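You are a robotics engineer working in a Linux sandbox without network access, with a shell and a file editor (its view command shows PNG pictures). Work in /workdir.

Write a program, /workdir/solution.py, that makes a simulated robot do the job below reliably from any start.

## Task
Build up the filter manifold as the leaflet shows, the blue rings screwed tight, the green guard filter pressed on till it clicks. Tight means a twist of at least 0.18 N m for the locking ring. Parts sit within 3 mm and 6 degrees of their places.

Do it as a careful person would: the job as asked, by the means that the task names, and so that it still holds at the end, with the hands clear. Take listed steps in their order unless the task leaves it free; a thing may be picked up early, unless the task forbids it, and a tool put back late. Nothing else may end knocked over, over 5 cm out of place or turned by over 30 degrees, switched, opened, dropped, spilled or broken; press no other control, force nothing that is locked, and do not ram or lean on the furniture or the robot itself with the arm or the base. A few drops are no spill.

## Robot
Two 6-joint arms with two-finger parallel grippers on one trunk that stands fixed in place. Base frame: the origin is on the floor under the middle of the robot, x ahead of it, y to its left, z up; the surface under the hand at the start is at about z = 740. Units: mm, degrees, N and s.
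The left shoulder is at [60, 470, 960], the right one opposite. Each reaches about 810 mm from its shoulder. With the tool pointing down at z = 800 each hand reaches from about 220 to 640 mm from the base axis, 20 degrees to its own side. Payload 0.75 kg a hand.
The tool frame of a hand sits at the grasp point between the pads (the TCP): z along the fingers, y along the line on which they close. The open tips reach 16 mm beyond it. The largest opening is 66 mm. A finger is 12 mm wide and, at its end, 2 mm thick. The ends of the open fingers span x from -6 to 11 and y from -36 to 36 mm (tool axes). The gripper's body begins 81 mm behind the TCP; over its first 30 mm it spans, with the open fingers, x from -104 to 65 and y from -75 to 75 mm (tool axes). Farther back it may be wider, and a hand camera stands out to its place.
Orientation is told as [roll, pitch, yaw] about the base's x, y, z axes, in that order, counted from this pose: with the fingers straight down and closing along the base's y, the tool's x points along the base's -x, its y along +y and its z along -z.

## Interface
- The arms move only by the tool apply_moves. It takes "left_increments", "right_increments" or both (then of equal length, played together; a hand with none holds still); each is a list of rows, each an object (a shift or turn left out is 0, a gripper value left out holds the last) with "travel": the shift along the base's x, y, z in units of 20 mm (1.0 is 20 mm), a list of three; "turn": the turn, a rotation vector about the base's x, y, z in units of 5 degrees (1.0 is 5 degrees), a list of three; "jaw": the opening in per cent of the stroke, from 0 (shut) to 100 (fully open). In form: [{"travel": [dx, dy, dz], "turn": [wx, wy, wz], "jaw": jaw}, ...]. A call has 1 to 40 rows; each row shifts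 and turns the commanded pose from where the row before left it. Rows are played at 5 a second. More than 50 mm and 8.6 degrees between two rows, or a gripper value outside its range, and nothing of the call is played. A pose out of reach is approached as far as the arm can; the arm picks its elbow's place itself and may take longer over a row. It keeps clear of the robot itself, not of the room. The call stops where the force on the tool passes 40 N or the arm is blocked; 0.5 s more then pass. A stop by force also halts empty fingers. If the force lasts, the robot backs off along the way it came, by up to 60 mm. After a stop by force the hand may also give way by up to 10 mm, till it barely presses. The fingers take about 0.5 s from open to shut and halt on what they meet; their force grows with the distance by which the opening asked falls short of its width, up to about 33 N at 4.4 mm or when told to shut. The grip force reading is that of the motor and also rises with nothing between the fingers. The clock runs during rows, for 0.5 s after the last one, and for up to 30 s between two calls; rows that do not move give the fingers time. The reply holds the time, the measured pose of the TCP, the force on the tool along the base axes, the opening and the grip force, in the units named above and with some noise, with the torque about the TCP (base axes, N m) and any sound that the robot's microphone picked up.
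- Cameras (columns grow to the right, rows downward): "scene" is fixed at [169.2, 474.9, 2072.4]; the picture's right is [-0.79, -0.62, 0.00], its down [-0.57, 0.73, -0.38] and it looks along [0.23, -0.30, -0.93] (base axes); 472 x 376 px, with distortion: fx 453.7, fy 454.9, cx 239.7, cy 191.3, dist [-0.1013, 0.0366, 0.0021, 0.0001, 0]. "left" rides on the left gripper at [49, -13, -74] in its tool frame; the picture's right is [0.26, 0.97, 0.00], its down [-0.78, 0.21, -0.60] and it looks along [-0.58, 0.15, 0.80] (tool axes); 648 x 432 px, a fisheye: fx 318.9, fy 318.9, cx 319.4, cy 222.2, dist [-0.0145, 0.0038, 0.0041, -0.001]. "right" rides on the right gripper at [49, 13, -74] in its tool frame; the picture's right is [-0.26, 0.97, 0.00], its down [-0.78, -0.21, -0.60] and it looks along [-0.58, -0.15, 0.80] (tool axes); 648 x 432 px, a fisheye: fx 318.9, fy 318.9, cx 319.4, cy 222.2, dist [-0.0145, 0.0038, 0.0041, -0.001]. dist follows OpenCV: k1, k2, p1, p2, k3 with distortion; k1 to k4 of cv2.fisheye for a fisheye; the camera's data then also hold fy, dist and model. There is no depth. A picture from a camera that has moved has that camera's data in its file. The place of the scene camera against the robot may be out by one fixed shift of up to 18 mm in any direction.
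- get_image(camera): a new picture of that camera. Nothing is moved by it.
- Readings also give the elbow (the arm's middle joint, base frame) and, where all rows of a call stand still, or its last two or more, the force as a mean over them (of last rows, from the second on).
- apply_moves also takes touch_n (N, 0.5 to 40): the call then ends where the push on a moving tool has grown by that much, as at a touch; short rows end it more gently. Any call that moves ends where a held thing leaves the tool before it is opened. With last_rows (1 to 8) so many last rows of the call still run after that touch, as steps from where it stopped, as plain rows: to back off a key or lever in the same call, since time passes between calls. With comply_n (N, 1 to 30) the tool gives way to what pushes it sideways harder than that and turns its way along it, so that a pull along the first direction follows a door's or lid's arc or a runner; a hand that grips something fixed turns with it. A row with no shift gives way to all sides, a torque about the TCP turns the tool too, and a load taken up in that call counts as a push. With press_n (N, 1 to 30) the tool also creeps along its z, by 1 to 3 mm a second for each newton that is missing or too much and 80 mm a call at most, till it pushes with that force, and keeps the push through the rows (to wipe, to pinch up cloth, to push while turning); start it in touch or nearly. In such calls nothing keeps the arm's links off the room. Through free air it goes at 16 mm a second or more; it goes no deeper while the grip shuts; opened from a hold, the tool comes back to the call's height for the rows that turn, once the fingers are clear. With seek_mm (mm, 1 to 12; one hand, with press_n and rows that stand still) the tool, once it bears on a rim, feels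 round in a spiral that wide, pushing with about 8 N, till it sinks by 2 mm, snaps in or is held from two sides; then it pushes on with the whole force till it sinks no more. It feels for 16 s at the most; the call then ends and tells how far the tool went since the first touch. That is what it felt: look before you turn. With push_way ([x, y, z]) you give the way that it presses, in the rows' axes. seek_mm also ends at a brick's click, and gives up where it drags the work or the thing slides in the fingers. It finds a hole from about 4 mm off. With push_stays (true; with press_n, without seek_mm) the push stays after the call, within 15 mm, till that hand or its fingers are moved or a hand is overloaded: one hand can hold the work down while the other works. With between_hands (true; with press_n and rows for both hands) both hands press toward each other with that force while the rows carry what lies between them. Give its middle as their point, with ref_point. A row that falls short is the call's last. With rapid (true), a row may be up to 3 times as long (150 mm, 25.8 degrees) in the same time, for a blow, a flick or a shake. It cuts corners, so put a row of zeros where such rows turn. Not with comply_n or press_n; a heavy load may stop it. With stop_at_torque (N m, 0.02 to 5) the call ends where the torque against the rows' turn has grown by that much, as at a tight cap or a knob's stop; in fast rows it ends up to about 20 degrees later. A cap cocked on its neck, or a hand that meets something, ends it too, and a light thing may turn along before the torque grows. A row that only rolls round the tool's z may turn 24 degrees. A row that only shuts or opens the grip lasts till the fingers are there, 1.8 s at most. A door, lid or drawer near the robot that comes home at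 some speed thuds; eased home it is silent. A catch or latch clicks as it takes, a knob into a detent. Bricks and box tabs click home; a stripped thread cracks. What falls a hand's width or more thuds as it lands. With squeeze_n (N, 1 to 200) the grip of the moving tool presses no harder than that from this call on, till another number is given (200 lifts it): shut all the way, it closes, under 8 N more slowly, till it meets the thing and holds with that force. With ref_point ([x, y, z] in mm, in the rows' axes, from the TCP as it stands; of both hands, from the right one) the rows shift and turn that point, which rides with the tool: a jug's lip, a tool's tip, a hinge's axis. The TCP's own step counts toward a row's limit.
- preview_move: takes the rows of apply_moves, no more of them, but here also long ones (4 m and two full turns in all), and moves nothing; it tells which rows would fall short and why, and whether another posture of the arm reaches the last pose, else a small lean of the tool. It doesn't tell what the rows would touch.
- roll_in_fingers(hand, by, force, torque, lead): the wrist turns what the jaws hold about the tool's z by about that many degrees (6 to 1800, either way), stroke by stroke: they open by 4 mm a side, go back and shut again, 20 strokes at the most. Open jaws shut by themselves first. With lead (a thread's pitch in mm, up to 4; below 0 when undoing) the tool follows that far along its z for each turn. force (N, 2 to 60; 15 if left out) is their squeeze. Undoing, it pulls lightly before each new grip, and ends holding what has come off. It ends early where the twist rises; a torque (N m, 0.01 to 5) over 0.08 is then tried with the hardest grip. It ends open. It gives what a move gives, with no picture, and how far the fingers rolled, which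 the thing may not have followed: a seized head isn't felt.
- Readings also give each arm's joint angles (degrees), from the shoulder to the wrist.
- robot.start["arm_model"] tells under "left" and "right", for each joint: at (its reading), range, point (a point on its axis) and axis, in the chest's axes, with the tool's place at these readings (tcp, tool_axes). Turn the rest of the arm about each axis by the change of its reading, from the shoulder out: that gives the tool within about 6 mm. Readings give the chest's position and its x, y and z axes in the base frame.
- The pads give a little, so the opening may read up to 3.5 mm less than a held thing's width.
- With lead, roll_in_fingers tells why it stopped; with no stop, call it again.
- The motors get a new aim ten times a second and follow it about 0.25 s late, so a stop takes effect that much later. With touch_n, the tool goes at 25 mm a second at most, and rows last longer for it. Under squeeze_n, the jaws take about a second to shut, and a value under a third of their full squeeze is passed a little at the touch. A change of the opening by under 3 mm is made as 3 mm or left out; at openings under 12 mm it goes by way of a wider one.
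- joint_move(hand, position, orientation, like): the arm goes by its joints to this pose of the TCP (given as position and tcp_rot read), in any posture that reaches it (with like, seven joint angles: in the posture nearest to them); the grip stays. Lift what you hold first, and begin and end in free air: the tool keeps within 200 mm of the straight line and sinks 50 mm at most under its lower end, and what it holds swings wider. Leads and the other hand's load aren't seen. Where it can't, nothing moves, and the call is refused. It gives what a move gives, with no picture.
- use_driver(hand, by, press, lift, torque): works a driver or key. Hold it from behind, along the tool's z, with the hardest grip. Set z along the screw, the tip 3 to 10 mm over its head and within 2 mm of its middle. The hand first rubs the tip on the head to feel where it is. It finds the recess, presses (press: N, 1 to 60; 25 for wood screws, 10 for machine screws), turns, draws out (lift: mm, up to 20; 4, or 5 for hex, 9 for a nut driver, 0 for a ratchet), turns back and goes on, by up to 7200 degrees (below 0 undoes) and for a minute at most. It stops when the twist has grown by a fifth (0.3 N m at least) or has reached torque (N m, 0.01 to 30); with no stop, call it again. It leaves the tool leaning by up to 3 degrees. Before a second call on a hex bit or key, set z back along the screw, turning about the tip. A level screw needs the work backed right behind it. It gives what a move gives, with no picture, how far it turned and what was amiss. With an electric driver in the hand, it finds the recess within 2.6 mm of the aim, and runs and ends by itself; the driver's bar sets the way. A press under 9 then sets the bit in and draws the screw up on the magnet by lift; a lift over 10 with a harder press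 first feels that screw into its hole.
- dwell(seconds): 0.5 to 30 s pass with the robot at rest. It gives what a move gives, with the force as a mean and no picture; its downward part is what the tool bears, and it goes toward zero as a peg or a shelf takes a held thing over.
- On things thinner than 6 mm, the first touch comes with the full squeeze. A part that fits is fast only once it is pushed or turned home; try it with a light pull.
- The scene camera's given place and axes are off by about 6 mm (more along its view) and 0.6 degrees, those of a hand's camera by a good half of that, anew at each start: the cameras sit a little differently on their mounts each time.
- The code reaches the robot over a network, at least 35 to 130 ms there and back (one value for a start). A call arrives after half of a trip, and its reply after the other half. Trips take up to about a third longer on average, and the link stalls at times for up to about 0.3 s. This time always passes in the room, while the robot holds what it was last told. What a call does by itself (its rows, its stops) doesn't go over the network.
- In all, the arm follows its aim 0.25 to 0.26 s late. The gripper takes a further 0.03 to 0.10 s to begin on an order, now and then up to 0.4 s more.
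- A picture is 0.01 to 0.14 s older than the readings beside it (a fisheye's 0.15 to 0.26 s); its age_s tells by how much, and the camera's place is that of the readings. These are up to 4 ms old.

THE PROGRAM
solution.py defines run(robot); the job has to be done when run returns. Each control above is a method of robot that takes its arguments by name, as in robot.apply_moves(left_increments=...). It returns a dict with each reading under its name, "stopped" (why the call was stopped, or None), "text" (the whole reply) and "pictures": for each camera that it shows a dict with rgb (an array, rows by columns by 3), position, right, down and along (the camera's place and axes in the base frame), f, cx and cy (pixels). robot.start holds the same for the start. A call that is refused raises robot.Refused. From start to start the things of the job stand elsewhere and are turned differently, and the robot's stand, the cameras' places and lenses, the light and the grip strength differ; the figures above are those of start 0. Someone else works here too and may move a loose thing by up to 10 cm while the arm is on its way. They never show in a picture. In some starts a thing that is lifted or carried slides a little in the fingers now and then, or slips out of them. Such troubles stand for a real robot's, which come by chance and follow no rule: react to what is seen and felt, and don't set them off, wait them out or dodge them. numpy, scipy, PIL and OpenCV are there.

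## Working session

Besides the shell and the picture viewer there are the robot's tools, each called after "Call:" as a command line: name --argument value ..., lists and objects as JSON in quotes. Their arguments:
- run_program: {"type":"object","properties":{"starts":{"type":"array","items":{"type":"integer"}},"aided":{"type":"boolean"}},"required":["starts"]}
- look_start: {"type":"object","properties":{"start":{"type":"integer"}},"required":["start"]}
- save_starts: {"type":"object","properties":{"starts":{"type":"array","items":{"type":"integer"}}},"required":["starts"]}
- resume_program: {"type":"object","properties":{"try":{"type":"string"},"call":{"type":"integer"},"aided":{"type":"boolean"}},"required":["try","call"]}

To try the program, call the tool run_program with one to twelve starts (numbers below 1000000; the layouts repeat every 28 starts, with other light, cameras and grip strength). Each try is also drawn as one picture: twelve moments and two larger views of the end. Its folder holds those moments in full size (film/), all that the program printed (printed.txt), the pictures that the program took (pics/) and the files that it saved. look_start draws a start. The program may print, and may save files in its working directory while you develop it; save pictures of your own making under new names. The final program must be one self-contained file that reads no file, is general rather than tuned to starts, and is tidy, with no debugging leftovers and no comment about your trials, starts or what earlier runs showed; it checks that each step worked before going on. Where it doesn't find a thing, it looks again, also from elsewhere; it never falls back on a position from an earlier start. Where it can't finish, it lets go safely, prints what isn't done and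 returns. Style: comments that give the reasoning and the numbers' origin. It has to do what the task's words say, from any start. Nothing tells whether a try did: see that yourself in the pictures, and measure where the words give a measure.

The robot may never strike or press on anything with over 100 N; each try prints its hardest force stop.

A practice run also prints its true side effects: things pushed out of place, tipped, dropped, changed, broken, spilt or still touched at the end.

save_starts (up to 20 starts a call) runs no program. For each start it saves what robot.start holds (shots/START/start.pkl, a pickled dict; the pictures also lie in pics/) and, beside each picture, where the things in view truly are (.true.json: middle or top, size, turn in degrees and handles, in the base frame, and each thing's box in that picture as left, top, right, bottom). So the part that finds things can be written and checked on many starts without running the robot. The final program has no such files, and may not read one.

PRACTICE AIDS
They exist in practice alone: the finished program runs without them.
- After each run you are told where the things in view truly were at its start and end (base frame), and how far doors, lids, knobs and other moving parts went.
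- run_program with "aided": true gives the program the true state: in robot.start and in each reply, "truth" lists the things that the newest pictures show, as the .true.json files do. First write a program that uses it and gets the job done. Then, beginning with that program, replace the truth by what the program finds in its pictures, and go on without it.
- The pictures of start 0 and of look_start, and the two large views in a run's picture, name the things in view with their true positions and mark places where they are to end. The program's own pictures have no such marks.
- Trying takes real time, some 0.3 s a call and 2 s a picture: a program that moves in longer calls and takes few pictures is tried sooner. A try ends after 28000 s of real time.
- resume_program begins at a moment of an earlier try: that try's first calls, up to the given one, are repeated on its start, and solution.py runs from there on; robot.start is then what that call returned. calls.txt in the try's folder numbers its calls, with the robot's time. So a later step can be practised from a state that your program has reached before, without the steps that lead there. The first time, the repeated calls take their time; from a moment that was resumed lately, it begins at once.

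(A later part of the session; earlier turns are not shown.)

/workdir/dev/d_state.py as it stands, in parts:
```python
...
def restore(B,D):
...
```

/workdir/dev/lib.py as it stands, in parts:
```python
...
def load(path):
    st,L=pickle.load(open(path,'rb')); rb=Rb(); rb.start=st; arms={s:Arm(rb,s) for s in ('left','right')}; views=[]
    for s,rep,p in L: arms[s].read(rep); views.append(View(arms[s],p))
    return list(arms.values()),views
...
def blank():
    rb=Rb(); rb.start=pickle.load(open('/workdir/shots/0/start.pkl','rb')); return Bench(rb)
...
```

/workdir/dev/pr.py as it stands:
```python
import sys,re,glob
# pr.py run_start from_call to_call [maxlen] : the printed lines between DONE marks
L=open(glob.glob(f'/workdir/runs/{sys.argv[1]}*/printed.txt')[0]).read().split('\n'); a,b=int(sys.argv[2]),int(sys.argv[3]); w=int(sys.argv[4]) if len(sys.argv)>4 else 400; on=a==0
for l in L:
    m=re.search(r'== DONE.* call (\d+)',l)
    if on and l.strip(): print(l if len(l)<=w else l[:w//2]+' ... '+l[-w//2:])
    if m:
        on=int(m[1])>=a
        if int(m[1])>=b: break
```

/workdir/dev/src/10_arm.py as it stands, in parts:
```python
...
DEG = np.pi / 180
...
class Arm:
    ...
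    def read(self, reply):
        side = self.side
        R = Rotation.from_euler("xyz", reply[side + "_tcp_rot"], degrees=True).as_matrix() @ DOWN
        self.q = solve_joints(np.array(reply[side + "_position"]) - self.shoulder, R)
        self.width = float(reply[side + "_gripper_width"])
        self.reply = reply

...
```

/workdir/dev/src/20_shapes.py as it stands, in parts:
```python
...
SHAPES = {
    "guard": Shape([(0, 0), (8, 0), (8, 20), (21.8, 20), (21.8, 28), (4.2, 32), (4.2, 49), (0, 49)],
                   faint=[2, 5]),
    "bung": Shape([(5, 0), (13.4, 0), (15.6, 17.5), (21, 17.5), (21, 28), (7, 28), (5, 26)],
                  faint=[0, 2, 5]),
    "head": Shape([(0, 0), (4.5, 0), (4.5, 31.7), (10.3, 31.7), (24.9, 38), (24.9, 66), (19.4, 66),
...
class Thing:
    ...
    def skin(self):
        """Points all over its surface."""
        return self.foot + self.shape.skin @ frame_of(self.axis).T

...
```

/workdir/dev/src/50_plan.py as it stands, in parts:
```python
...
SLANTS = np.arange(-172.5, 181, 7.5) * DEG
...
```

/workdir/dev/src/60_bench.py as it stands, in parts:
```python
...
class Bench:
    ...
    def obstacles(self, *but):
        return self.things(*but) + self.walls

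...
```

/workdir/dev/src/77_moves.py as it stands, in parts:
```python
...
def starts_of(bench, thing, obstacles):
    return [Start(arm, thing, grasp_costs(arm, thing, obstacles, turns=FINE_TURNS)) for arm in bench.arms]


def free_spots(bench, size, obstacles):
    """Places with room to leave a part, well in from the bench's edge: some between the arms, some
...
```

```bash
cd /workdir/dev; cat src/60_bench.py src/70_hand.py; ls ../runs/044_start63/ | head -50; python3 pr.py 044_start63 0 400 170 | tail -60
```

```text
# ----------------------------------------------------------------------------- the bench

STEPS = ("guard", "bung", "head", "frit", "funnel", "ring", "lid")  # the leaflet's order
COUNTS = {kind: 1 if kind == "guard" else 3 for kind in STEPS}
UNIT = ("head", "frit", "funnel", "ring")

# What each part is put on, and how far its foot then lies above that one's foot (mm, measured in
# pictures of fitted parts; the ring before it is turned).
Seat = collections.namedtuple("Seat", "on rise")
SEATS = {"guard": Seat("nipple", 46.4), "bung": Seat("cup", 46.0), "head": Seat("bung", -2.0),
         "frit": Seat("head", 62.5), "funnel": Seat("frit", 3.5), "ring": Seat("funnel", -3.2),
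         "unit": Seat("bung", -2.0), "lid": Seat("unit", 120.0)}


def footing(stack, kind):
    """What a part is centred on: a funnel on the head, as the frit between them has play."""
    return stack[-2] if kind == "funnel" else stack[-1]


def seat_on(stack, kind):
    """The part as it is to sit on the stack."""
    base = footing(stack, kind)
    return Thing(kind, base.at(SEATS[kind].rise + SEATS["frit"].rise * (kind == "funnel")), base.axis)


# Poses of the left hand (the right one mirrors them) for the first look round: x, y, z, and
# heading, tilt and roll in degrees. They cover the arm's side, high enough for an arm that is
# not yet calibrated, and differ enough to tell the errors of its joints apart.
SURVEY = [(280, 430, 980, 0, -8, 0), (440, 440, 980, 0, 0, 0), (590, 410, 980, -10, 12, 0),
          (560, 140, 970, -20, 22, 0), (430, 130, 970, -25, 0, 0), (280, 130, 980, -15, -8, 0),
          (430, 290, 940, -95, 15, 0), (470, 130, 920, -42, 42, 0), (470, 150, 950, -40, 22, -70),
          (400, 260, 940, 45, 15, 0)]
REST = (250, 500, 1040, 0, 0, 0)  # out of the other arm's way and sight


def posture(arm, x, y, z, heading, tilt, roll):
    R = about(2, arm.sign * heading * DEG) @ about(1, -tilt * DEG) @ DOWN @ about(2, arm.sign * roll * DEG)
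    return arm.joints(np.array([x, arm.sign * y, z], float), R)


class Bench:
    """What is known of the work place, and the looking that keeps it up to date."""

    def __init__(self, robot):
        self.robot = robot
        self.arms = left, right = Arm(robot, "left"), Arm(robot, "right")
        left.other, right.other = right, left
        self.solids, self.walls = [], [Block(corners) for corners in ROBOT]
        self.stacks, self.loose = [], []  # each stack: its cup or nipple, then what sits on it
        self.doubtful = []  # likenesses of parts that were too faint to be sure of
        self.units = 0  # how many rings have been screwed on
        self.unchecked = []  # stacks that may have been disturbed
        self.lost = []  # the kinds that the last hunt left missing
        self.origin, self.frame = None, None
        self.scene = None  # where a part was last handled
        self.working = None  # the arm that is away from its rest

    def things(self, *but):
        """Everything on the bench that can hide something."""
        return [thing for thing in self.solids + self.loose + sum(self.stacks, []) if thing not in but]

    def obstacles(self, *but):
        return self.things(*but) + self.walls

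    def missing(self):
        """The kinds of which a part's place isn't known."""
        parts = self.loose + sum(self.stacks, []) + [arm.load for arm in self.arms if arm.load]
        known = collections.Counter(thing.kind for thing in parts)
        known.update(UNIT * self.units)
        return [kind for kind, count in {**COUNTS, "unit": self.units}.items() if known[kind] < count]

    def under(self, thing):
        """The stacks on which a loose thing lies: none, as a rule."""
        return [stack for stack in self.stacks if thing.middle[2] > TABLE + 52
                and np.linalg.norm((thing.middle - stack[0].foot)[:2]) < 30]

    def wanting(self, kind, but=None):
        """The stacks that are ready for this kind and have nothing else lying on them."""
        taken = sum((self.under(thing) for thing in self.loose if thing is not but), [])
        return [stack for stack in self.stacks if stack[-1].kind == SEATS[kind].on and stack not in taken]

    def doubt(self, thing):
        """A part was not seen where it should be: a loose one is then missing, a stack needs a look."""
        self.loose = [other for other in self.loose if other is not thing]
        self.unchecked += [stack for stack in self.stacks if thing in stack]

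    def cells(self):
        grid = box(np.arange(BENCH_X[0] + 30, 370, CELL), np.arange(BENCH_Y[0] + 30, BENCH_Y[1], CELL), [20])
        return self.origin + grid @ self.frame.T

    def look(self, arm):
        return View(arm, self.robot.get_image(camera=arm.side)["pictures"][arm.side])

    def travel(self, arm, goal, jaw=None):
        """Take the arm to these joints round everything known, the other arm resting meanwhile."""
        if self.working not in (arm, None):
            self.rest()
        self.working = arm
        load = None if arm.load is None else arm.load.skin
        way = route(arm, goal, max(arm.width, jaw or 0), self.obstacles(), load)
        arm.follow([(q, 40) for q in way], jaw)

    def rest(self):
        if self.working is not None:
            self.travel(self.working, posture(self.working, *REST), jaw=66)
            self.working = None

    def view_from(self, point, distance, shunned=(), arms=None):
        """A picture of the point by the arm that gets it best, from another side than those shunned."""
        offers = [(*vantage(arm, point, distance, self.obstacles(), [view.eye for view in shunned]), arm)
                  for arm in arms or self.arms]
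        cost, q, arm = min(offers, key=lambda offer: offer[0] + 2 * (offer[2] is not self.working))
        if not np.isfinite(cost):
            raise Unseen("no pose shows that place")
        self.travel(arm, q, jaw=66)
        return self.look(arm)

    def survey(self):
        """Look round with both hands; calibrate the arms; find the fixtures and the parts."""
        views, (left, right) = [], self.arms
        right.follow([(posture(right, *REST), 45)])
        for arm in self.arms:
            for pose in SURVEY:
                arm.follow([(posture(arm, *pose), 45)])
                views.append(self.look(arm))
            place_camera(arm, views[-len(SURVEY):])
            if arm is left:
                arm.follow([(posture(arm, *REST), 45)])
        self.working = right
        self.understand(views)
        for arm, y in ((right, -130), (right, -20), (left, 20), (left, 130)):
            views.append(self.view_from(self.origin + self.frame @ (0, y, 60), 190, views[20:][-1:], [arm]))
        self.calibrate(views, common_spots(views))
        self.doubtful = []
        self.search(views, self.cells())
        return views

    def understand(self, views):
        pairs = common_spots(views)
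        calibrate_roughly(self.arms, views, pairs)
        seats = find_manifold(views, box(np.arange(300, 650, CELL), np.arange(-270, 400, CELL), [TABLE + 50]))
        if seats is None:
            raise Trouble("the manifold was not found")
        self.stacks = [[seat] for seat in seats]
        for seat in seats:
            refit(seat, views, seats, spread=(3, 3, 1), tilt=0.001)
        self.lay_out(views, pairs)
        self.search(views, self.cells(), thorough=False)
        self.calibrate(views, pairs)

    def lay_out(self, views, pairs):
        cups = np.array([stack[0].foot for stack in self.stacks[:3]])
        along = unit((cups[2] - cups[0]) * (1, 1, 0))
        self.origin, self.frame = np.r_[cups.mean(0)[:2], TABLE], np.array([np.cross(along, UP), along, UP]).T
        solids, walls = fixtures(self.origin, self.frame)
        for view in views:
            view.overlook([])
        self.solids = solids + [find_leaflet(views, pairs)]
        self.walls = walls + [Block(corners) for corners in ROBOT]

    def calibrate(self, views, pairs):
        marks = [stack[0] for stack in self.stacks] + [
            thing for thing in self.loose
            if thing.kind != "head" and thing.axis[2] > 0.999 and abs(thing.foot[2] - TABLE) < 2]
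        for mark in marks:
            mark.axis = UP
        calibrate_finely(views, pairs, marks, self.things())
        self.lay_out(views, pairs)
        for thing in self.loose:
            if thing not in marks:
                refit(thing, views, self.things(), spread=(3, 3, 3), tilt=0.1)

    def search(self, views, cells, thorough=True):
        """Look in these pictures and squares for the parts whose place isn't known.

        The likely poses are tried first: standing, then any rest, then leaning on something."""
        for stage, coloured in itertools.product(range(3 if thorough else 1), (True, False)):
            kinds, found = [kind for kind in self.missing() if (kind in COLOURS) == coloured], []
            if not kinds:
                continue
            for view in views:
                view.overlook(self.things())
            places = [] if coloured else busy_cells(cells, views)
            for kind in kinds:
                shape = SHAPES[kind]
                poses = shape.poses([[0], shape.rests[1:], np.radians([25, 120, 150])][stage])
                poses += [(UP, shape.middle + RACK_FLOOR)] * (stage == 1)
                if coloured:
                    places = [place for place in blob_places(kind, views)
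                              if np.linalg.norm(cells - place, axis=1).min() < CELL
                              and all(thing.gap(place) > 5 for thing in self.loose if thing.kind == kind)]
                found += candidates(kind, poses, places, views, 10, self.things())
                if kind == "frit" and stage == 0:  # on its post, or slid off that and leaning on it
                    posts = self.origin + box([FRIT_STAND], np.arange(-90, 91, CELL), [POST]) @ self.frame.T
                    poses = [(axis, height + 4) for axis, height in shape.poses([27 * DEG])]
                    found += candidates(kind, poses + [(UP, POST + shape.middle)], posts, views, 8)
            self.accept(found, views, tilt=0.1 if stage else 0.02)

    def accept(self, found, views, tilt, least=SURE):
        """Fit these guesses to the pictures and keep the good ones; the rest may be worth a closer look."""
        fitted = []
        for thing, seen_by in zip(found, views_of([thing.middle for thing in found], views, 6)):
            options = dict(views=seen_by, others=self.things(), spread=(10, 10, 3), tilt=tilt)
            if fit(thing, **options) > 0.3:
                # A barrel looks alike from both ends: the rival with more edges beyond chance wins.
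                rivals = [thing] if thing.kind == "frit" else [thing, thing.flipped()]
                fitted.append(max(rivals, key=lambda rival: (fit(rival, **options) - 0.35) * rival.seen))
        for thing in sorted(fitted, key=lambda thing: -thing.score):
            if thing.kind in self.missing() and not any(clash(thing, other) for other in self.things()):
                # One picture tells no distance: the likeness may lie beyond the bench.
                sure = thing.score > least and sum(fit(thing.copy(), [view], self.things(), reaches=(2,)) > 0.33
                                                   for view in views_of([thing.middle], views, 6)[0]) > 1
                (self.loose if sure else self.doubtful).append(thing)

    def review(self, views):
        """Forget the loose parts that these pictures show to be gone."""
        for thing, seen_by in zip(list(self.loose), views_of([thing.middle for thing in self.loose], views, 3)):
            trial = thing.copy()
            if fit(trial, seen_by, self.things(thing), spread=(2, 2, 1), tilt=0.02) < 0.3 and trial.seen > 60:
                self.loose.remove(thing)

    def look_closer(self, least):
        doubts, self.doubtful = best_of([(thing.score, thing) for thing in self.doubtful
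                                         if thing.kind in self.missing() and thing.score > 0.38], 4), []
        for _, thing in doubts:
            if thing.kind in self.missing() and not any(clash(thing, other) for other in self.things()):
                views = []
                for _ in range(3):
                    views += self.views_from([thing.middle], 170, views)
                self.accept([thing], views, 0.1, least)

    def views_from(self, points, distance, shunned=()):
        """Pictures of those of the points that an arm can get to see."""
        views = []
        for point in points:
            with contextlib.suppress(Unseen):
                views.append(self.view_from(point, distance, shunned))
        return views

    def hunt(self, centre):
        """Look till every part's place is known: round the centre, if any, then all over the bench."""
        cells, views = self.cells(), []
        if centre is not None:
            centre = np.r_[centre[:2], TABLE + 20]
            for _ in range(3):
                views += self.views_from([centre], 270, views)
            self.doubtful = []
            self.review(views)
            self.search(views, cells[np.linalg.norm(cells - centre, axis=1) < 200])
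        # The search goes up one side and down the other; each round looks from new sides.
        tour = self.origin + np.array([(x, y, 20) for i, y in enumerate(range(-500, 501, 167))
                                       for x in (-110, 60, 230)[::(-1) ** i]]) @ self.frame.T
        for least in (SURE - 0.04, SURE - 0.08):
            self.look_closer(least)
            if self.missing():
                views += self.views_from(tour, 270, views[-len(tour):])
                self.review(views)
                self.search(views, cells)
        self.look_closer(SURE - 0.1)
        self.lost = self.missing()
# ----------------------------------------------------------------------------- small moves

def carried(arm):
    """The part in the fingers, in the room's frame."""
    p, R = arm.tool()
    return Thing(arm.load.kind, p + R @ arm.load.foot, R @ arm.load.axis)


def hold(arm, thing):
    """Note where this part sits in the fingers."""
    p, R = arm.tool()
    arm.load.foot, arm.load.axis = (thing.foot - p) @ R, thing.axis @ R


def grip(arm, jaw, squeeze=200):
    arm.call([{"jaw": float(np.clip(jaw / 0.66, 0, 100))}], squeeze_n=squeeze)


def let_go(arm, jaw):
    """Take the push off first, or the freed arm would spring on."""
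    arm.aim(arm.q, 8)
    thing, arm.load = arm.load and carried(arm), None
    grip(arm, jaw)
    return thing


def glide(arm, p, R, step=6.0, **options):
    """Go straight to this tool pose, `step` mm a row."""
    p0, R0 = arm.tool()
    shares = np.linspace(0, 1, int(np.linalg.norm(p - p0) / 30) + 2)[1:, None]
    way = arm.joints(p0 + shares * (p - p0), spin(shares * spin_between(R0, R)) @ R0, slack=8 * DEG)
    arm.follow([(q, step) for q in way], **options)


def shift(arm, way, step=10.0, **options):
    """Go straight by this way, or by as much of it as is within reach."""
    p, R = arm.tool()
    ends = p + np.multiply.outer((1, 0.85, 0.7, 0.5), way)
    glide(arm, ends[np.isfinite(arm.joints(ends, np.array([R] * 4), slack=8 * DEG)).all(1).argmax()], R, step, **options)


def back_off(arm, jaw=None):
    shift(arm, -HOVER * arm.tool()[1][:, 2], jaw=jaw)


def steer(arm, point, goal, within, dip=1.5):
    """Bring a point down onto the goal in short steps, lining it up on the way.

    The joints stick and slip, so each step lands about a millimetre off; the last bit is only
    taken once a step has landed well. It may end `dip` mm too low, or on top of something."""
    for _ in range(14):
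        off = goal - arm.at(point)
        say(arm, off, point)  #D
        lined_up, touching = np.linalg.norm(off[:2]) < within, arm.bearing() > 4
        if lined_up and (-1.5 < off[2] < dip or touching):
            return
        rise = 0.75 * off[2] if lined_up else 0.7 * (off[2] + 1.5)
        arm.nudge(point, np.r_[0.9 * off[:2], max(rise, 1) if touching else rise])


def sink(arm, point, goal, force, stride=5.0, guided=False):
    """Go down till the point is at the goal's height or is held up against this force; gives
    how far it stays above. A part that is guided by a hole is left to find its own way."""
    push = 0
    for _ in range(20):
        off = goal - arm.at(point)
        say(arm, off, point)  #D
        if off[2] > -0.7:
            break
        step = np.clip(-off[2], 2, stride)
        arm.nudge(point, np.r_[off[:2] * (0.3 if guided else 0.8), -step], push)
        if goal[2] - arm.at(point)[2] - off[2] > 0.3 * step:
            push = max(0, push - 1.5)
        elif push < force:
            push = min(push + 3, force)
        elif arm.bearing() > force / 2:
            break
    return arm.at(point)[2] - goal[2]


def press(arm, point, goal, force):
    """Push straight down at the goal: each joint is told to go as much further as it will yield."""
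    R = arm.tool()[1]
    q, deeper = arm.joints(goal - R @ point - np.outer((0, 2), UP), R, slack=1)
    lead = 0.75 * friction(q) * np.clip((deeper - q) / (0.15 * DEG), -1, 1)
    arm.aim(q + lead + arm.yielding(q, point, force), 4)
    say(arm, goal - arm.at(point), point)  #D
calls.pkl
calls.txt
ck_138.pkl
ck_178.pkl
ck_227.pkl
ck_249.pkl
ck_278.pkl
ck_304.pkl
ck_51.pkl
ck_72.pkl
ck_98.pkl
film
film.png
looks.pkl
pics
printed.txt
solution.py
v0053_lid_hover.jpg
v0060_lid_held.jpg
v0072_lid_down.jpg
v0075_guard_hover.jpg
v0081_guard_held.jpg
v0083_guard_over.jpg
v0098_guard_placed.jpg
v0101_bung_hover.jpg
v0107_bung_held.jpg
v0109_bung_over.jpg
v0138_bung_placed.jpg
v0140_bung_hover.jpg
v0147_bung_held.jpg
v0149_bung_over.jpg
v0178_bung_placed.jpg
v0180_bung_hover.jpg
v0187_bung_held.jpg
v0189_bung_over.jpg
v0227_bung_placed.jpg
v0229_head_hover.jpg
v0236_head_held.jpg
v0249_head_down.jpg
v0251_head_hover.jpg
v0257_head_held.jpg
v0259_head_over.jpg
v0278_head_placed.jpg
v0280_head_hover.jpg
v0286_head_held.jpg
v0288_head_over.jpg
v0304_head_placed.jpg
== DONE fetch bung call 178 t 307.1 cpu 63
PLAN bung left [391.1 256.4 753.9] slant 22 cost 3.2 [490.5  -6.4 740.1]
hover [-0.4  0.4 -0. ] deg 0.2 0.81
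(-3.4 -3.8 12.7|0)(-2.5 -0.1 3.9|0)(0.3 -0.8 1.8|-1)(0.4 -0.0 0.5|1)shut [1.8 0.9 1. ] 39.90
inspect [ 0.8 -0.   0.4] deg 1.6 0.58 w 39.90
 route [-18.  -5.  46.   0.   0.   0.] cost 50
inspect [1.  0.2 0.2] deg 0.4 0.55 w 39.90
 sight cup [-0.9  1.5  1.6] deg 0.0 0.65 133
(0.5 1.0 12.0|-6)(0.1 0.9 5.6|-5)(-0.9 0.5 1.6|-5)(-0.1 0.7 1.4|-3) >(-0.1 0.7 8.9|-3 ... 2.0|1)(0.7 0.8 1.8|-1)(0.7 0.9 1.5|-1)(0.9 0.7 0.4|-1) >end [ 0.9  0.7 -1.1] {'None'}
(-0.5 0.2 9.2|-4)(-0.1 -0.1 3.1|-3)(-0.1 0.0 2.9|-1)(-0.1 0.0 2.8|0)(-0.0 0.1 2.7|0)( ... 8|1)(1.1 0.1 3.7|2) >(1.0 -0.2 2.4|9)(0.0 0.0 2.3|17)tamped [ 2.3 -0.1  1.3] {'None'}
 sight cup [-0.1 -0.8 -1. ] deg 0.0 0.42 35
PLACED bung [ 0.4  0.5 -0.4] deg 0.6 0.81 109 1
== DONE fetch bung call 227 t 366.4 cpu 65
PLAN head left [529.9 308.9 765.1] slant -82 cost 11.1 level 2 [610.  400.  759.6] [0.  0.9 0.5]
hover [-0.9  0.4  0.1] deg 0.1 0.58
(-3.4 -0.8 12.8|-0)(-0.0 -1.0 5.4|-0)(-0.2 -0.9 1.6|-1)(-0.4 0.6 0.4|-1)shut [-0.4  0.8  0.8] 48.90
inspect [0.1 0.4 0.7] deg 0.2 0.67 w 48.90
 route [ 0.  0.  0.  0. -0. 40.] cost 40
inspect [-0.7  0.5  0.7] deg 0.4 0.75 w 48.90
(-2.2 1.2 18.1|-2)(-2.3 1.1 10.3|-1)(-1.3 1.0 3.3|-1)(0.8 1.2 2.4|6)left [1.3 1.2 0.5] 0.56 2
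== DONE fetch head call 249 t 414.8 cpu 77
PLAN head left [611.7 401.2 760. ] slant 22 cost 1.8 [489.6  94.1 740.4]
 route [ 0.  0.  0. 13.  3. 65.] cost 67
hover [ 0.3  1.  -0.5] deg 0.1 0.74
(-1.6 3.5 9.6|0)(0.2 -0.8 4.8|0)(-0.4 -0.8 1.3|-0)shut [-0.4 -0.9  0.8] 49.10
inspect [-0.8  0.5  0.1] deg 0.2 0.66 w 49.10
 route [ 0.  0. 40.  0.  0.  0.] cost 40
inspect [-1.4 -0.2  0.2] deg 1.6 0.73 w 49.10
 sight bung [ 0.9  0.5 -0.5] deg 0.0 0.81 102
(-0.1 2.1 15.2|-1)(-1.2 0.3 5.0|-1)(0.1 1.3 2.4|-3)(-0.1 -0.9 1.8|-2)(-0.2 -1.0 1.7|- ... 7|-1)(-0.5 0.5 8.7|-1)(-0.3 0.3 2.2|2)(-0.1 0.2 2.1|1) >end [-0.1  0.2  0.7] {'None'}
 sight bung [-0.3  0.5  0.5] deg 0.0 0.69 38
PLACED head [ 0.1 -0.  -0.2] deg 0.9 0.75 201 1
== DONE fetch head call 278 t 454.3 cpu 79
PLAN head left [434.6 304.9 765.3] slant 45 cost 14.0 level 1 [489.5  -5.7 740.8]
 route [ 0.  0.  0.  0. -0. 40.] cost 40
hover [-1.1  0.1 -0.1] deg 0.1 0.57
(1.3 -5.1 10.7|0)(-0.3 -0.3 4.1|-0)(-1.0 -0.7 0.5|-0)shut [-1.2 -0.3  1.1] 48.70
inspect [-1.  -0.1  0. ] deg 0.5 0.66 w 48.70
 route [  0.  -0.  40. -75.  20.  78.] cost 150
inspect [-1.3  0.1  0.4] deg 0.0 0.70 w 48.70
 sight bung [ 1.1  0.7 -1. ] deg 0.0 0.71 63
(-0.5 -1.3 13.1|-1)(-1.2 -1.1 3.3|-1)(0.0 0.1 2.5|-1)(-0.3 0.2 0.0|0) >(-0.3 0.2 7.5| ... )(-0.9 -0.5 9.6|-0)(-0.8 -0.4 2.6|-0)(-0.7 -0.3 2.5|1) >end [-0.3 -0.   0.9] {'None'}
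 sight bung [ 0.  -0.5  0.1] deg 0.0 0.58 64
PLACED head [ 1.  -0.2  0.2] deg 0.9 0.73 207 1
== DONE fetch head call 304 t 493.0 cpu 82
trying again: no hand can take a head to its place
trying again: no hand can take a head to its place
trying again: no hand can take a head to its place
trying again: no hand can take a head to its place
trying again: no hand can take a head to its place
trying again: no hand can take a head to its place
trying again: no hand can take a head to its place
trying again: no hand can take a head to its place
trying again: no hand can take a head to its place
trying again: no hand can take a head to its place
trying again: no hand can take a head to its place
trying again: no hand can take a head to its place
trying again: no hand can take a head to its place
trying again: no hand can take a head to its place
END ['1 head(s) not fitted', '3 frit(s) not fitted', '3 funnel(s) not fitted', '3 ring(s) not fitted', '3 lid(s) not fitted', '3 ring(s) not tight'] 528.8
```

View /workdir/runs/044_start63/film.png

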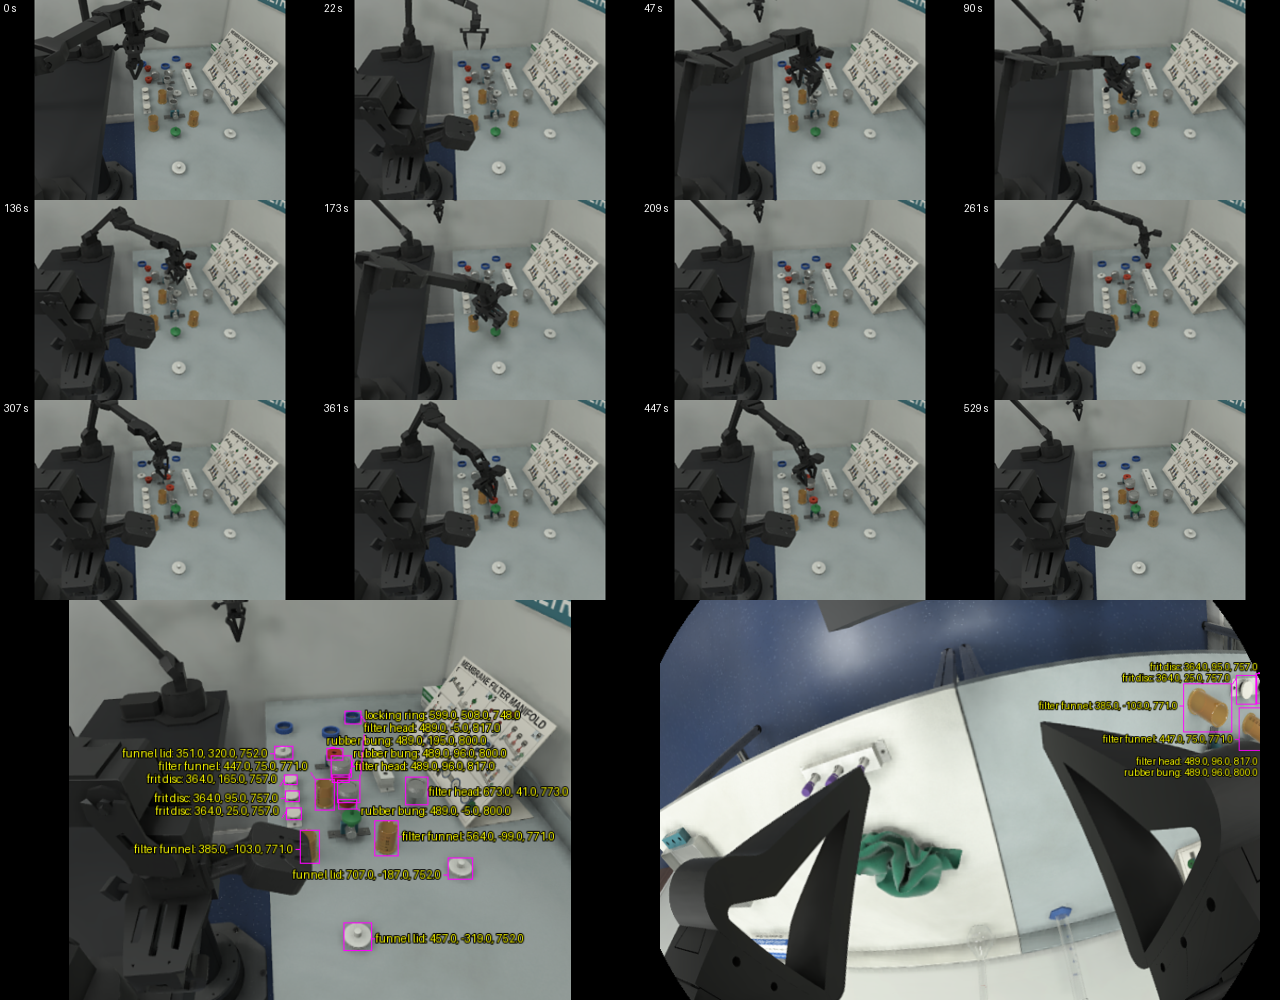

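```bash
cd /workdir/dev; cat /tmp/t4.py; cat lib.py; cat t_job.py; cat build.py; cat src/20_shapes.py
```

```text
exec(open('/workdir/dev/lib.py').read())
class Stop(Exception): pass
def move(bench,start,slant,end):
    arm,thing,costs=start; R=grasp_axes(thing.axis, SLANTS[slant], FINE_TURNS[costs[slant].argmin()]); q=arm.joints(grasp_place(thing,R),R)
    print('%s/%s/%.0f/%s'%(thing.kind[:2],arm.side[0],SLANTS[slant]/DEG,'B' if isinstance(end,Thing) else ''),end=' ')
for d in sorted(glob.glob('/workdir/runs/04[3]_*'))+['/workdir/runs/042_start30','/workdir/runs/042_start39']:
    print('\n',d[-7:],end=' ')
    for f in sorted(glob.glob(d+'/ck_*.pkl'),key=lambda f:int(f.split('_')[-1][:-4])):
        B=restore(blank(),pickle.load(open(f,'rb'))[1])
        for t in B.loose: t.weigh_at=9
        try:
            s=next_step(B)
            if s and s[0] is fetch: fetch(B,s[1])
            if s and s[0] is run_down:
                arm,R,sw=plan_strokes(B,s[1][-1]); w=orbit(arm,s[1][-1],R,np.linspace(0,-sw,5))
                print('[%s sl %.0f sw %.0f el %.0f]'%(arm.side[0],angle(R[:,2],-UP)/DEG,sw/DEG,w[:,2].min()/DEG),end=' ')
        except Exception as e: print('<%r>'%e,end=' ')
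import glob,pickle,time,sys,json,os
sys.path.insert(0,'/workdir/dev')
for f in sorted(glob.glob('/workdir/dev/src/[0-9]*.py')): exec(compile(open(f).read(),f,'exec'))
np.set_printoptions(precision=2,suppress=True,linewidth=200)
class Rb: pass
def load(path):
    st,L=pickle.load(open(path,'rb')); rb=Rb(); rb.start=st; arms={s:Arm(rb,s) for s in ('left','right')}; views=[]
    for s,rep,p in L: arms[s].read(rep); views.append(View(arms[s],p))
    return list(arms.values()),views
def truth(k):
    T={}
    for f in glob.glob(f'/workdir/shots/{k%28}/pics/*.true.json'):
        for e in json.load(open(f))['things']: T[tuple(e['centre'])]=e
    return [(e['name'].split()[-1].replace('disc','frit'),np.array(e['centre']),e.get('tilt')) for e in T.values()]
def draw(v,things=(),s=1,blocks=(),flip=True):
    im=cv2.resize(v.rgb[...,::-1],None,fx=s,fy=s,interpolation=cv2.INTER_CUBIC)
    def dots(U,col):
        for u in U: cv2.circle(im,tuple(np.round(((u+.5)*s-.5)*16).astype(int)),10,col,-1,shift=4)
    for t in things:
        m=v.match(t,list(things)+list(blocks),2)
        if m: dots(v.project(m[0]),(0,255,255) if t.kind not in('lid','frit','funnel') else (255,0,255))
    for b in blocks:
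        c=b.corners; on=np.abs(c@b.planes[:,:3].T+b.planes[:,3])<.05
        for i in range(len(c)):
            for j in range(i):
                if (on[i]&on[j]).sum()>=2:
                    X=np.linspace(c[i],c[j],int(np.linalg.norm(c[i]-c[j])/3)+2); X=X[v.shows(X)]; dots(v.project(X),(0,255,0))
    return im[::-1,::-1].copy() if flip else im
def sheet(ims,n,path='/tmp/a.png'):
    ims=list(ims); ims+=[ims[0]*0]*(-len(ims)%n); cv2.imwrite(path,np.vstack([np.hstack(ims[i:i+n]) for i in range(0,len(ims),n)]))
def loadcal(k,name='cal'):
    arms,views=load(f'/workdir/runs/011_start{k}/log.pkl'); E,S=pickle.load(open(f'/tmp/{name}{k}.pkl','rb'))[:2]
    for a,(e,x) in zip(arms,E): a.error,a.expected=e,x
    for v,s in zip(views,S): v.slack=s; v.place()
    return arms,views
exec(open('/workdir/dev/d_state.py').read())
def bench(k,run='033'):
    d=f'/workdir/runs/{run}_start{k}/'; arms,views=load(d+'log.pkl'); E,S=pickle.load(open(d+'cal.pkl','rb'))
    B=restore(Bench(arms[0].robot),pickle.load(open(d+'ck_survey.pkl','rb'))[1]); m=dict(zip(arms,B.arms))
    for v,s in zip(views,S): v.arm=m[v.arm]; v.slack=s; v.place()
    return B,views
LOGS=[32,33,36,37,39,40,43,44,46,47,49,50]

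def picture(path):
    p=json.load(open(path[:-4]+'.json')); p['rgb']=cv2.imread(path)[...,::-1].copy(); return p
def blank():
    rb=Rb(); rb.start=pickle.load(open('/workdir/shots/0/start.pkl','rb')); return Bench(rb)
def note(*a,end='\n'): pass
def shot(*a): pass
def looks(run):
    """yields (call, caller, bench, view) lazily: list of thunks"""
    d=glob.glob(f'/workdir/runs/{run}*')[0]; L=[]
    with open(d+'/looks.pkl','rb') as f:
        while True:
            try: L.append(pickle.load(f))
            except EOFError: break
    pics=sorted(p for p in glob.glob(d+'/pics/*.png')); pics=sorted(pics,key=lambda p:int(os.path.basename(p).split('_')[0]))[-len(L):]
    def get(i):
        n,cam,caller,D=L[i]; B=restore(blank(),D); arm=B.arms[cam=='right']; return B,arm,View(arm,picture(pics[i]))
    return [(n,caller,D,functools.partial(get,i)) for i,(n,cam,caller,D) in enumerate(L)]
def crop(v,things,centre,half=60,s=4,others=(),dots=True):
    u=v.project(centre); M=np.array([[-s,0,s*(u[0]+half)],[0,-s,s*(u[1]+half)]],float)
    im=cv2.warpAffine(v.rgb[...,::-1].copy(),M,(int(2*half*s),int(2*half*s)),flags=cv2.INTER_CUBIC)
    for t in things if dots else ():
        m=v.match(t,list(things)+list(others),2)
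        if m:
            for p in v.project(m[0])@M[:,:2].T+M[:,2]: cv2.circle(im,tuple(np.round(p*16).astype(int)),16,(0,255,255) if t.kind not in('lid','frit','funnel') else (255,0,255),-1,shift=4)
    return im
def run(robot):
    B=begin(robot); B.robot.B=B
    if not STATE:
        look_round(B); progress(B,(Bench.survey,''))
        for t in B.loose:
            if t.axis[2]<.99 or t.score<.6: note(' odd',t.kind,t.middle,t.axis*10,t.score)
    try: work(B); stand_clear(B)
    finally: pickle.dump(B.robot.log,open('calls.pkl','wb'))
    print(' '*2100); print('END',undone(B),B.robot.t)
"""build.py main.py [checkpoint.pkl] | build.py final"""
import sys,glob,base64,zlib,pickle
D='/workdir/dev/'
parts=[open(f).read() for f in sorted(glob.glob(D+'src/[0-9]*.py'))]
if sys.argv[1]=='final': parts=[''.join(l for l in p.splitlines(True) if not l.rstrip().endswith('#D')) for p in parts]
else:
    state=''
    if len(sys.argv)>2:
        raw=open(sys.argv[2],'rb').read(); state=base64.b64encode(zlib.compress(raw)).decode(); print('call',pickle.loads(raw)[0])
    parts+=[f'STATE={state!r}',open(D+'d_state.py').read(),open(D+'d_run.py').read(),open(D+sys.argv[1]).read()]
open('/workdir/solution.py','w').write('\n\n'.join(p.rstrip('\n')+'\n' for p in parts))
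# ----------------------------------------------------------------------------- shapes

class Shape:
    """A round thing: its half outline as (radius, height) corners, anticlockwise, in mm.

    `faint` lists the corners that make no visible edge, `soft` those that only show against
    the background."""

    def __init__(self, outline, faint=(), soft=()):
        self.outline, self.faint, self.soft = np.array(outline, float), faint, soft
        self.radius, self.top = self.outline.max(0)
        self.middle = (self.outline[:, 1].min() + self.top) / 2
        self.size = np.hypot(self.radius, self.top - self.middle)
        # Signed distances on a 0.25 mm grid: to the thing, and to it with its hollows filled.
        mask = np.zeros((1000, 500), np.uint8)
        cv2.fillPoly(mask, [np.round((self.outline + [0, 80]) * 64).astype(np.int32)], 1, shift=4)
        self.hollow, self.filled = (
            np.float16(cv2.distanceTransform(1 - solid, cv2.DIST_L2, 5)
                       - cv2.distanceTransform(solid, cv2.DIST_L2, 5)) / 4
            for solid in (mask, np.maximum.accumulate(mask[:, ::-1], 1)[:, ::-1].copy()))
        self.skin = np.array([(r * np.cos(a), r * np.sin(a), z)
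                              for one, two in zip(self.outline, np.roll(self.outline, -1, 0))
                              for r, z in np.linspace(one, two, int(np.linalg.norm(two - one) / 12) + 1, False)
                              for a in np.linspace(0, 2 * np.pi, int(r * 0.7) + 1, False)])
        # It can rest on each side of its hull, and safely on those that are wide for its height:
        # these are the tilts of the axis.
        hull = ConvexHull(np.vstack([self.outline, self.outline * (-1, 1)]) - (0, self.middle))
        sides = sorted((np.arccos(-nz), np.linalg.norm(np.diff(hull.points[ends], axis=0)), -depth)
                       for (nr, nz, depth), ends in zip(hull.equations, hull.simplices) if nr > -1e-6)
        self.rests = [tilt for tilt, width, _ in sides if width > 7]
        self.safe_rests = [tilt for tilt, width, height in sides if width > 0.5 * height]

    def poses(self, tilts, step=15 * DEG):
        """(axis, height of the middle) when it touches a level top with its axis so tilted."""
        r, z = self.outline.T
        return [(about(2, heading) @ about(1, tilt) @ UP,
                 (r * np.sin(tilt) - (z - self.middle) * np.cos(tilt)).max())
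                for tilt in tilts for heading in (np.arange(0, 6.28, step) if np.sin(tilt) > 0.1 else [0])]

    @staticmethod
    def cell(r, z):
        return np.clip(z * 4 + 320.5, 0, 999).astype(int), np.minimum(r * 4 + 0.5, 499).astype(int)

    def hides(self, eye, X):
        """Which of the points (in the shape's frame) it hides from the eye."""
        way = unit(eye - X)
        nearest = ((UP * self.middle - X) * way).sum(1, keepdims=True)
        along = np.clip(nearest + np.arange(-self.size, self.size, 1.2), 0.8,
                        np.linalg.norm(eye - X, axis=1, keepdims=True))
        P = X[:, None] + way[:, None] * along[..., None]
        return (self.hollow[self.cell(np.hypot(P[..., 0], P[..., 1]), P[..., 2])] < -0.45).any(1)

    @functools.lru_cache(None)
    def contour(self, slant, distance):
        """Points and directions of the edges seen from an eye in the x-z plane, 4 px apart."""
        eye = UP * self.middle + distance * np.array([np.sin(slant), 0, np.cos(slant)])
        spacing, rows = 4 * distance / 320, []
        walls = np.roll(self.outline, -1, 0) - self.outline
        for i, (r, z) in enumerate(self.outline):
            if r > 0 and i not in self.faint:
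                for a in np.linspace(0, 2 * np.pi, int(np.clip(6.3 * r / spacing, 8, 80)), False):
                    facing = walls[[i - 1, i]] @ (z - eye[2], eye[0] * np.cos(a) - r) > 0
                    if not (i in self.soft and facing.all()):
                        rows.append([r * np.cos(a), r * np.sin(a), z, -np.sin(a), np.cos(a), 0])
            dr, dz = walls[i]
            grazing = dz * r - dr * (z - eye[2])  # where the sight line just touches this wall
            if dz > 2 and abs(grazing) < dz * eye[0]:
                count = max(1, int(np.hypot(dr, dz) * np.sin(slant) / spacing))
                for t, side in itertools.product((np.arange(count) + 0.5) / count, (-1, 1)):
                    a = side * np.arccos(grazing / (dz * eye[0]))
                    out = np.array([np.cos(a), np.sin(a), 0])
                    rows.append([*((r + t * dr) * out + (z + t * dz) * UP), *(dr * out + dz * UP)])
        rows = np.array(rows)
        rows = rows[~self.hides(eye, rows[:, :3])]
        return rows[:, :3], unit(rows[:, 3:])


SHAPES = {
    "guard": Shape([(0, 0), (8, 0), (8, 20), (21.8, 20), (21.8, 28), (4.2, 32), (4.2, 49), (0, 49)],
                   faint=[2, 5]),
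    "bung": Shape([(5, 0), (13.4, 0), (15.6, 17.5), (21, 17.5), (21, 28), (7, 28), (5, 26)],
                  faint=[0, 2, 5]),
    "head": Shape([(0, 0), (4.5, 0), (4.5, 31.7), (10.3, 31.7), (24.9, 38), (24.9, 66), (19.4, 66),
                   (19.4, 62.5), (0, 62.5)], faint=[2], soft=[3]),
    "frit": Shape([(0, 0), (17.9, 0), (17.9, 6), (0, 6)]),
    "funnel": Shape([(18.5, 0), (24.3, 0), (24.3, 2.5), (21.3, 2.5), (21.3, 62), (18.5, 62)], faint=[0, 3]),
    "ring": Shape([(25.5, 0), (29.1, 0), (29.1, 17), (22, 17), (22, 11.5), (25.5, 11.5)]),
    # Head, frit, funnel and ring screwed together.
    "unit": Shape([(0, 0), (4.5, 0), (4.5, 31.7), (10.3, 31.7), (24.9, 38), (24.9, 57.8), (29.1, 57.8),
                   (29.1, 74.8), (21.3, 74.8), (21.3, 128), (18.5, 128), (18.5, 68.5), (0, 68.5)],
                  faint=[2, 5, 11], soft=[3]),
    "lid": Shape([(0, 0), (25, 0), (25, 11.2), (6.7, 11.2), (6.7, 25), (0, 25)]),
    # The fixed things are given from the bench up.
    "cup": Shape([(0, 39), (19.2, 39), (19.2, 61.3), (15.8, 61.3), (15.8, 41), (0, 41)], faint=[4]),
    "nipple": Shape([(0, 30), (8, 30), (8, 45.2), (5, 45.2), (5, 57.5), (0, 57.5)], faint=[1]),
}


class Thing:
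    """A round thing in the room: `foot` is height 0 of its outline, `axis` points up that outline."""

    def __init__(self, kind, foot, axis=UP):
        self.kind, self.shape = kind, SHAPES[kind]
        self.foot, self.axis = np.array(foot, float), np.array(axis, float)
        self.size = self.shape.size
        self.tight = False  # of a unit: its ring has been tightened
        self.weigh_at = 0  # of a loose part: the step at which to weigh whether it has to make way
        self.doubted = False  # of a fitted part: a picture from above has failed to show it
        self.tries = 0  # of a part in the fingers: how often it has been brought to a place
        self.score, self.seen = 0.0, 0  # of its last fit: the share of edge points met, and their number

    @classmethod
    def around(cls, kind, middle, axis=UP):
        return cls(kind, middle - axis * SHAPES[kind].middle, axis)

    @property
    def middle(self):
        return self.foot + self.axis * self.shape.middle

    @property
    def skin(self):
        """Points all over its surface."""
        return self.foot + self.shape.skin @ frame_of(self.axis).T

    @property
    def bulk(self):
        """The same without an upright stem, which may stand in a hole of the rack."""
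        return self.skin[(np.hypot(*self.shape.skin.T[:2]) > 6) | (self.axis[2] < 0.9)]

    def move(self, shift, turn=np.eye(3)):
        middle, self.axis = self.middle + shift, turn @ self.axis
        self.foot = middle - self.axis * self.shape.middle

    def copy(self):
        return Thing(self.kind, self.foot, self.axis)

    def at(self, height):
        return self.foot + self.axis * height

    def flipped(self):
        """Its likeness end for end, the widest part staying where it is."""
        r, z = self.shape.outline.T
        wide = z[r > 0.8 * r.max()]
        return Thing(self.kind, self.foot + self.axis * (wide.min() + wide.max()), -self.axis)

    def gap(self, X):
        d = X - self.foot
        z = d @ self.axis
        return self.shape.filled[self.shape.cell(np.sqrt(np.abs((d * d).sum(-1) - z * z)), z)]

    def hides(self, eye, X):
        frame = frame_of(self.axis)
        return self.shape.hides((eye - self.foot) @ frame, (X - self.foot) @ frame)

    def edges(self, eye):
        way = eye - self.middle
        distance = np.linalg.norm(way)
        x = unit(way - self.axis * (way @ self.axis) + 1e-6)
        frame = np.array([x, np.cross(self.axis, x), self.axis])
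        X, T = self.shape.contour(round(angle(way / distance, self.axis) / 0.04) * 0.04,
                                  1.15 ** round(np.log(distance) / np.log(1.15)))
        return self.foot + X @ frame, T @ frame


class Block:
    """A convex solid, the hull of its corners."""

    def __init__(self, corners):
        self.corners = np.array(corners, float)
        self.planes = ConvexHull(self.corners).equations
        alike = np.abs(self.planes[:, None] - self.planes).max(2) < 1e-4
        self.planes = self.planes[np.unique(alike.argmax(0))]
        self.middle = self.corners.mean(0)
        self.size = np.linalg.norm(self.corners - self.middle, axis=1).max()
        self.skin = self.bulk = self.corners

    def move(self, shift, turn=np.eye(3)):
        self.__init__(self.middle + shift + (self.corners - self.middle) @ turn.T)

    def edges(self, eye):
        on = np.abs(self.corners @ self.planes[:, :3].T + self.planes[:, 3]) < 0.05
        facing, X, T = self.planes[:, :3] @ eye + self.planes[:, 3] > 0, [], []
        for (a, on_a), (b, on_b) in itertools.combinations(zip(self.corners, on), 2):
            if (on_a & on_b).sum() > 1 and (on_a & on_b & facing).any():
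                count = int(np.linalg.norm(b - a) / 5) + 1
                X += list(np.linspace(a, b, 2 * count + 1)[1::2])
                T += [unit(b - a)] * count
        return np.reshape(X, (-1, 3)), np.reshape(T, (-1, 3))

    def gap(self, X):
        return (X @ self.planes[:, :3].T + self.planes[:, 3]).max(-1)

    def hides(self, eye, X, margin=-0.4):
        outside = self.planes[:, :3] @ eye + self.planes[:, 3] - margin
        slope = (X - eye) @ self.planes[:, :3].T + 1e-9
        meet = -outside / slope
        enter = np.where(slope < 0, meet, 0).max(-1)
        return enter < np.minimum(np.where(slope > 0, meet, 1).min(-1), 1)


def box(x, y, z):
    return np.array(list(itertools.product(x, y, z)), float)


# A finger's cross sections in the tool frame as (z, x from, x to, y from, y to), y counted
# outward from the opening. Fitted to its outline in the hand cameras at seven openings.
FINGER = np.array([(16.1, -1.7, 8.1, 0, 2), (-45, -23.7, 20.4, 6, 28.4),
                   (-44, -23, 24, 6, 28), (-52, -27, 30.5, 6.5, 33), (-81, -27, 30.5, 6.5, 36)])


@functools.lru_cache(None)
def finger_blocks(width):
    return [Block(np.vstack([box((x0, x1), (side * (width / 2 + y0), side * (width / 2 + y1)), [z])
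                             for z, x0, x1, y0, y1 in sections]))
            for side in (-1, 1) for sections in (FINGER[:2], FINGER[2:])]
```

```bash
cd /workdir/dev; cat > /tmp/t5.py <<'E'
exec(open('/workdir/dev/lib.py').read())
B=restore(blank(),pickle.load(open('/workdir/runs/044_start63/ck_304.pkl','rb'))[1])
for t in B.loose: print(t.kind,t.middle,t.axis)
for s in B.solids: print('solid',s.skin.min(0),s.skin.max(0))
for s in B.walls: print('wall',s.skin.min(0),s.skin.max(0))
h=[t for t in B.loose if t.kind=='head'][0]
for name,obs in (('all',B.obstacles(h)),('noleaf',[o for o in B.obstacles(h) if o is not B.solids[-1]]),('none',[])):
    for st in starts_of(B,h,obs):
        c=st.costs.min(1); print(name,st.arm.side,' '.join('%.0f:%.0f'%(s/DEG,x) for s,x in zip(SLANTS,c) if np.isfinite(x)))
shape=SHAPES['head']; print(np.degrees(shape.rests),np.degrees(shape.safe_rests))
print(free_spots(B,shape.size,B.obstacles(h)))
E
python3 /tmp/t5.py
```

```text
ring [599.95 508.23 748.53] [0. 0. 1.]
ring [511.77 414.3  748.54] [0. 0. 1.]
ring [362.09 465.62 748.76] [0. 0. 1.]
funnel [ 386.28 -104.28  770.98] [0. 0. 1.]
funnel [448.18  74.14 770.93] [0. 0. 1.]
funnel [ 566.14 -100.46  770.88] [0. 0. 1.]
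lid [ 708.79 -188.53  752.45] [0. 0. 1.]
lid [ 458.33 -320.44  752.53] [0. 0. 1.]
head [675.43  40.09 772.58] [-0.01 -0.01  1.  ]
frit [365.37  23.42 757.11] [0.01 0.   1.  ]
frit [365.3   93.58 757.08] [0.   0.01 1.  ]
frit [365.1  163.88 756.99] [-0.01 -0.    1.  ]
lid [351.94 319.43 752.33] [-0.01 -0.01  1.  ]
solid [478.21 -76.24 755.99] [502.57 243.79 780.01]
solid [347.27 -10.37 740.  ] [383.49 197.66 744.  ]
solid [602.15 108.89 740.  ] [638.36 318.93 776.  ]
solid [597.13  94.89 740.  ] [643.38 332.93 745.7 ]
solid [440.51 -58.28 740.  ] [540.54 -34.17 745.  ]
solid [470.52 -51.25 740.  ] [510.53 -41.2  788.  ]
solid [440.22 221.72 740.  ] [540.25 245.83 745.  ]
solid [470.23 228.75 740.  ] [510.24 238.8  788.  ]
solid [359.45  17.64 740.  ] [371.46  29.65 753.5 ]
solid [359.37  87.64 740.  ] [371.39  99.65 753.5 ]
solid [359.3  157.64 740.  ] [371.31 169.65 753.5 ]
solid [738.99 -69.25 739.  ] [ 923.35  362.56 1005.84]
wall [-410.35  692.84  740.  ] [1089.76  794.4  1640.  ]
wall [ 869.65 -805.83  740.  ] [1091.31  794.4   830.  ]
wall [ 989.65 -805.71  740.  ] [1091.31  794.4  1640.  ]
wall [-230. -600.  760.] [182. 600. 835.]
wall [-40. 395. 835.] [135. 545. 990.]
wall [ -40. -545.  835.] [ 135. -395.  990.]
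all left 
all right 
noleaf left 
noleaf right 
none left 
none right 
[  0.    61.77  90.   180.  ] [ 61.77  90.   180.  ]
[array([610.,   0., 740.]), array([ 470., -160.,  740.]), array([ 610., -180.,  740.]), array([ 370., -180.,  740.]), array([550.,  40., 740.]), array([470., 320., 740.]), array([410., 380., 740.]), array([ 430., -220.,  740.]), array([ 370., -260.,  740.])]
```

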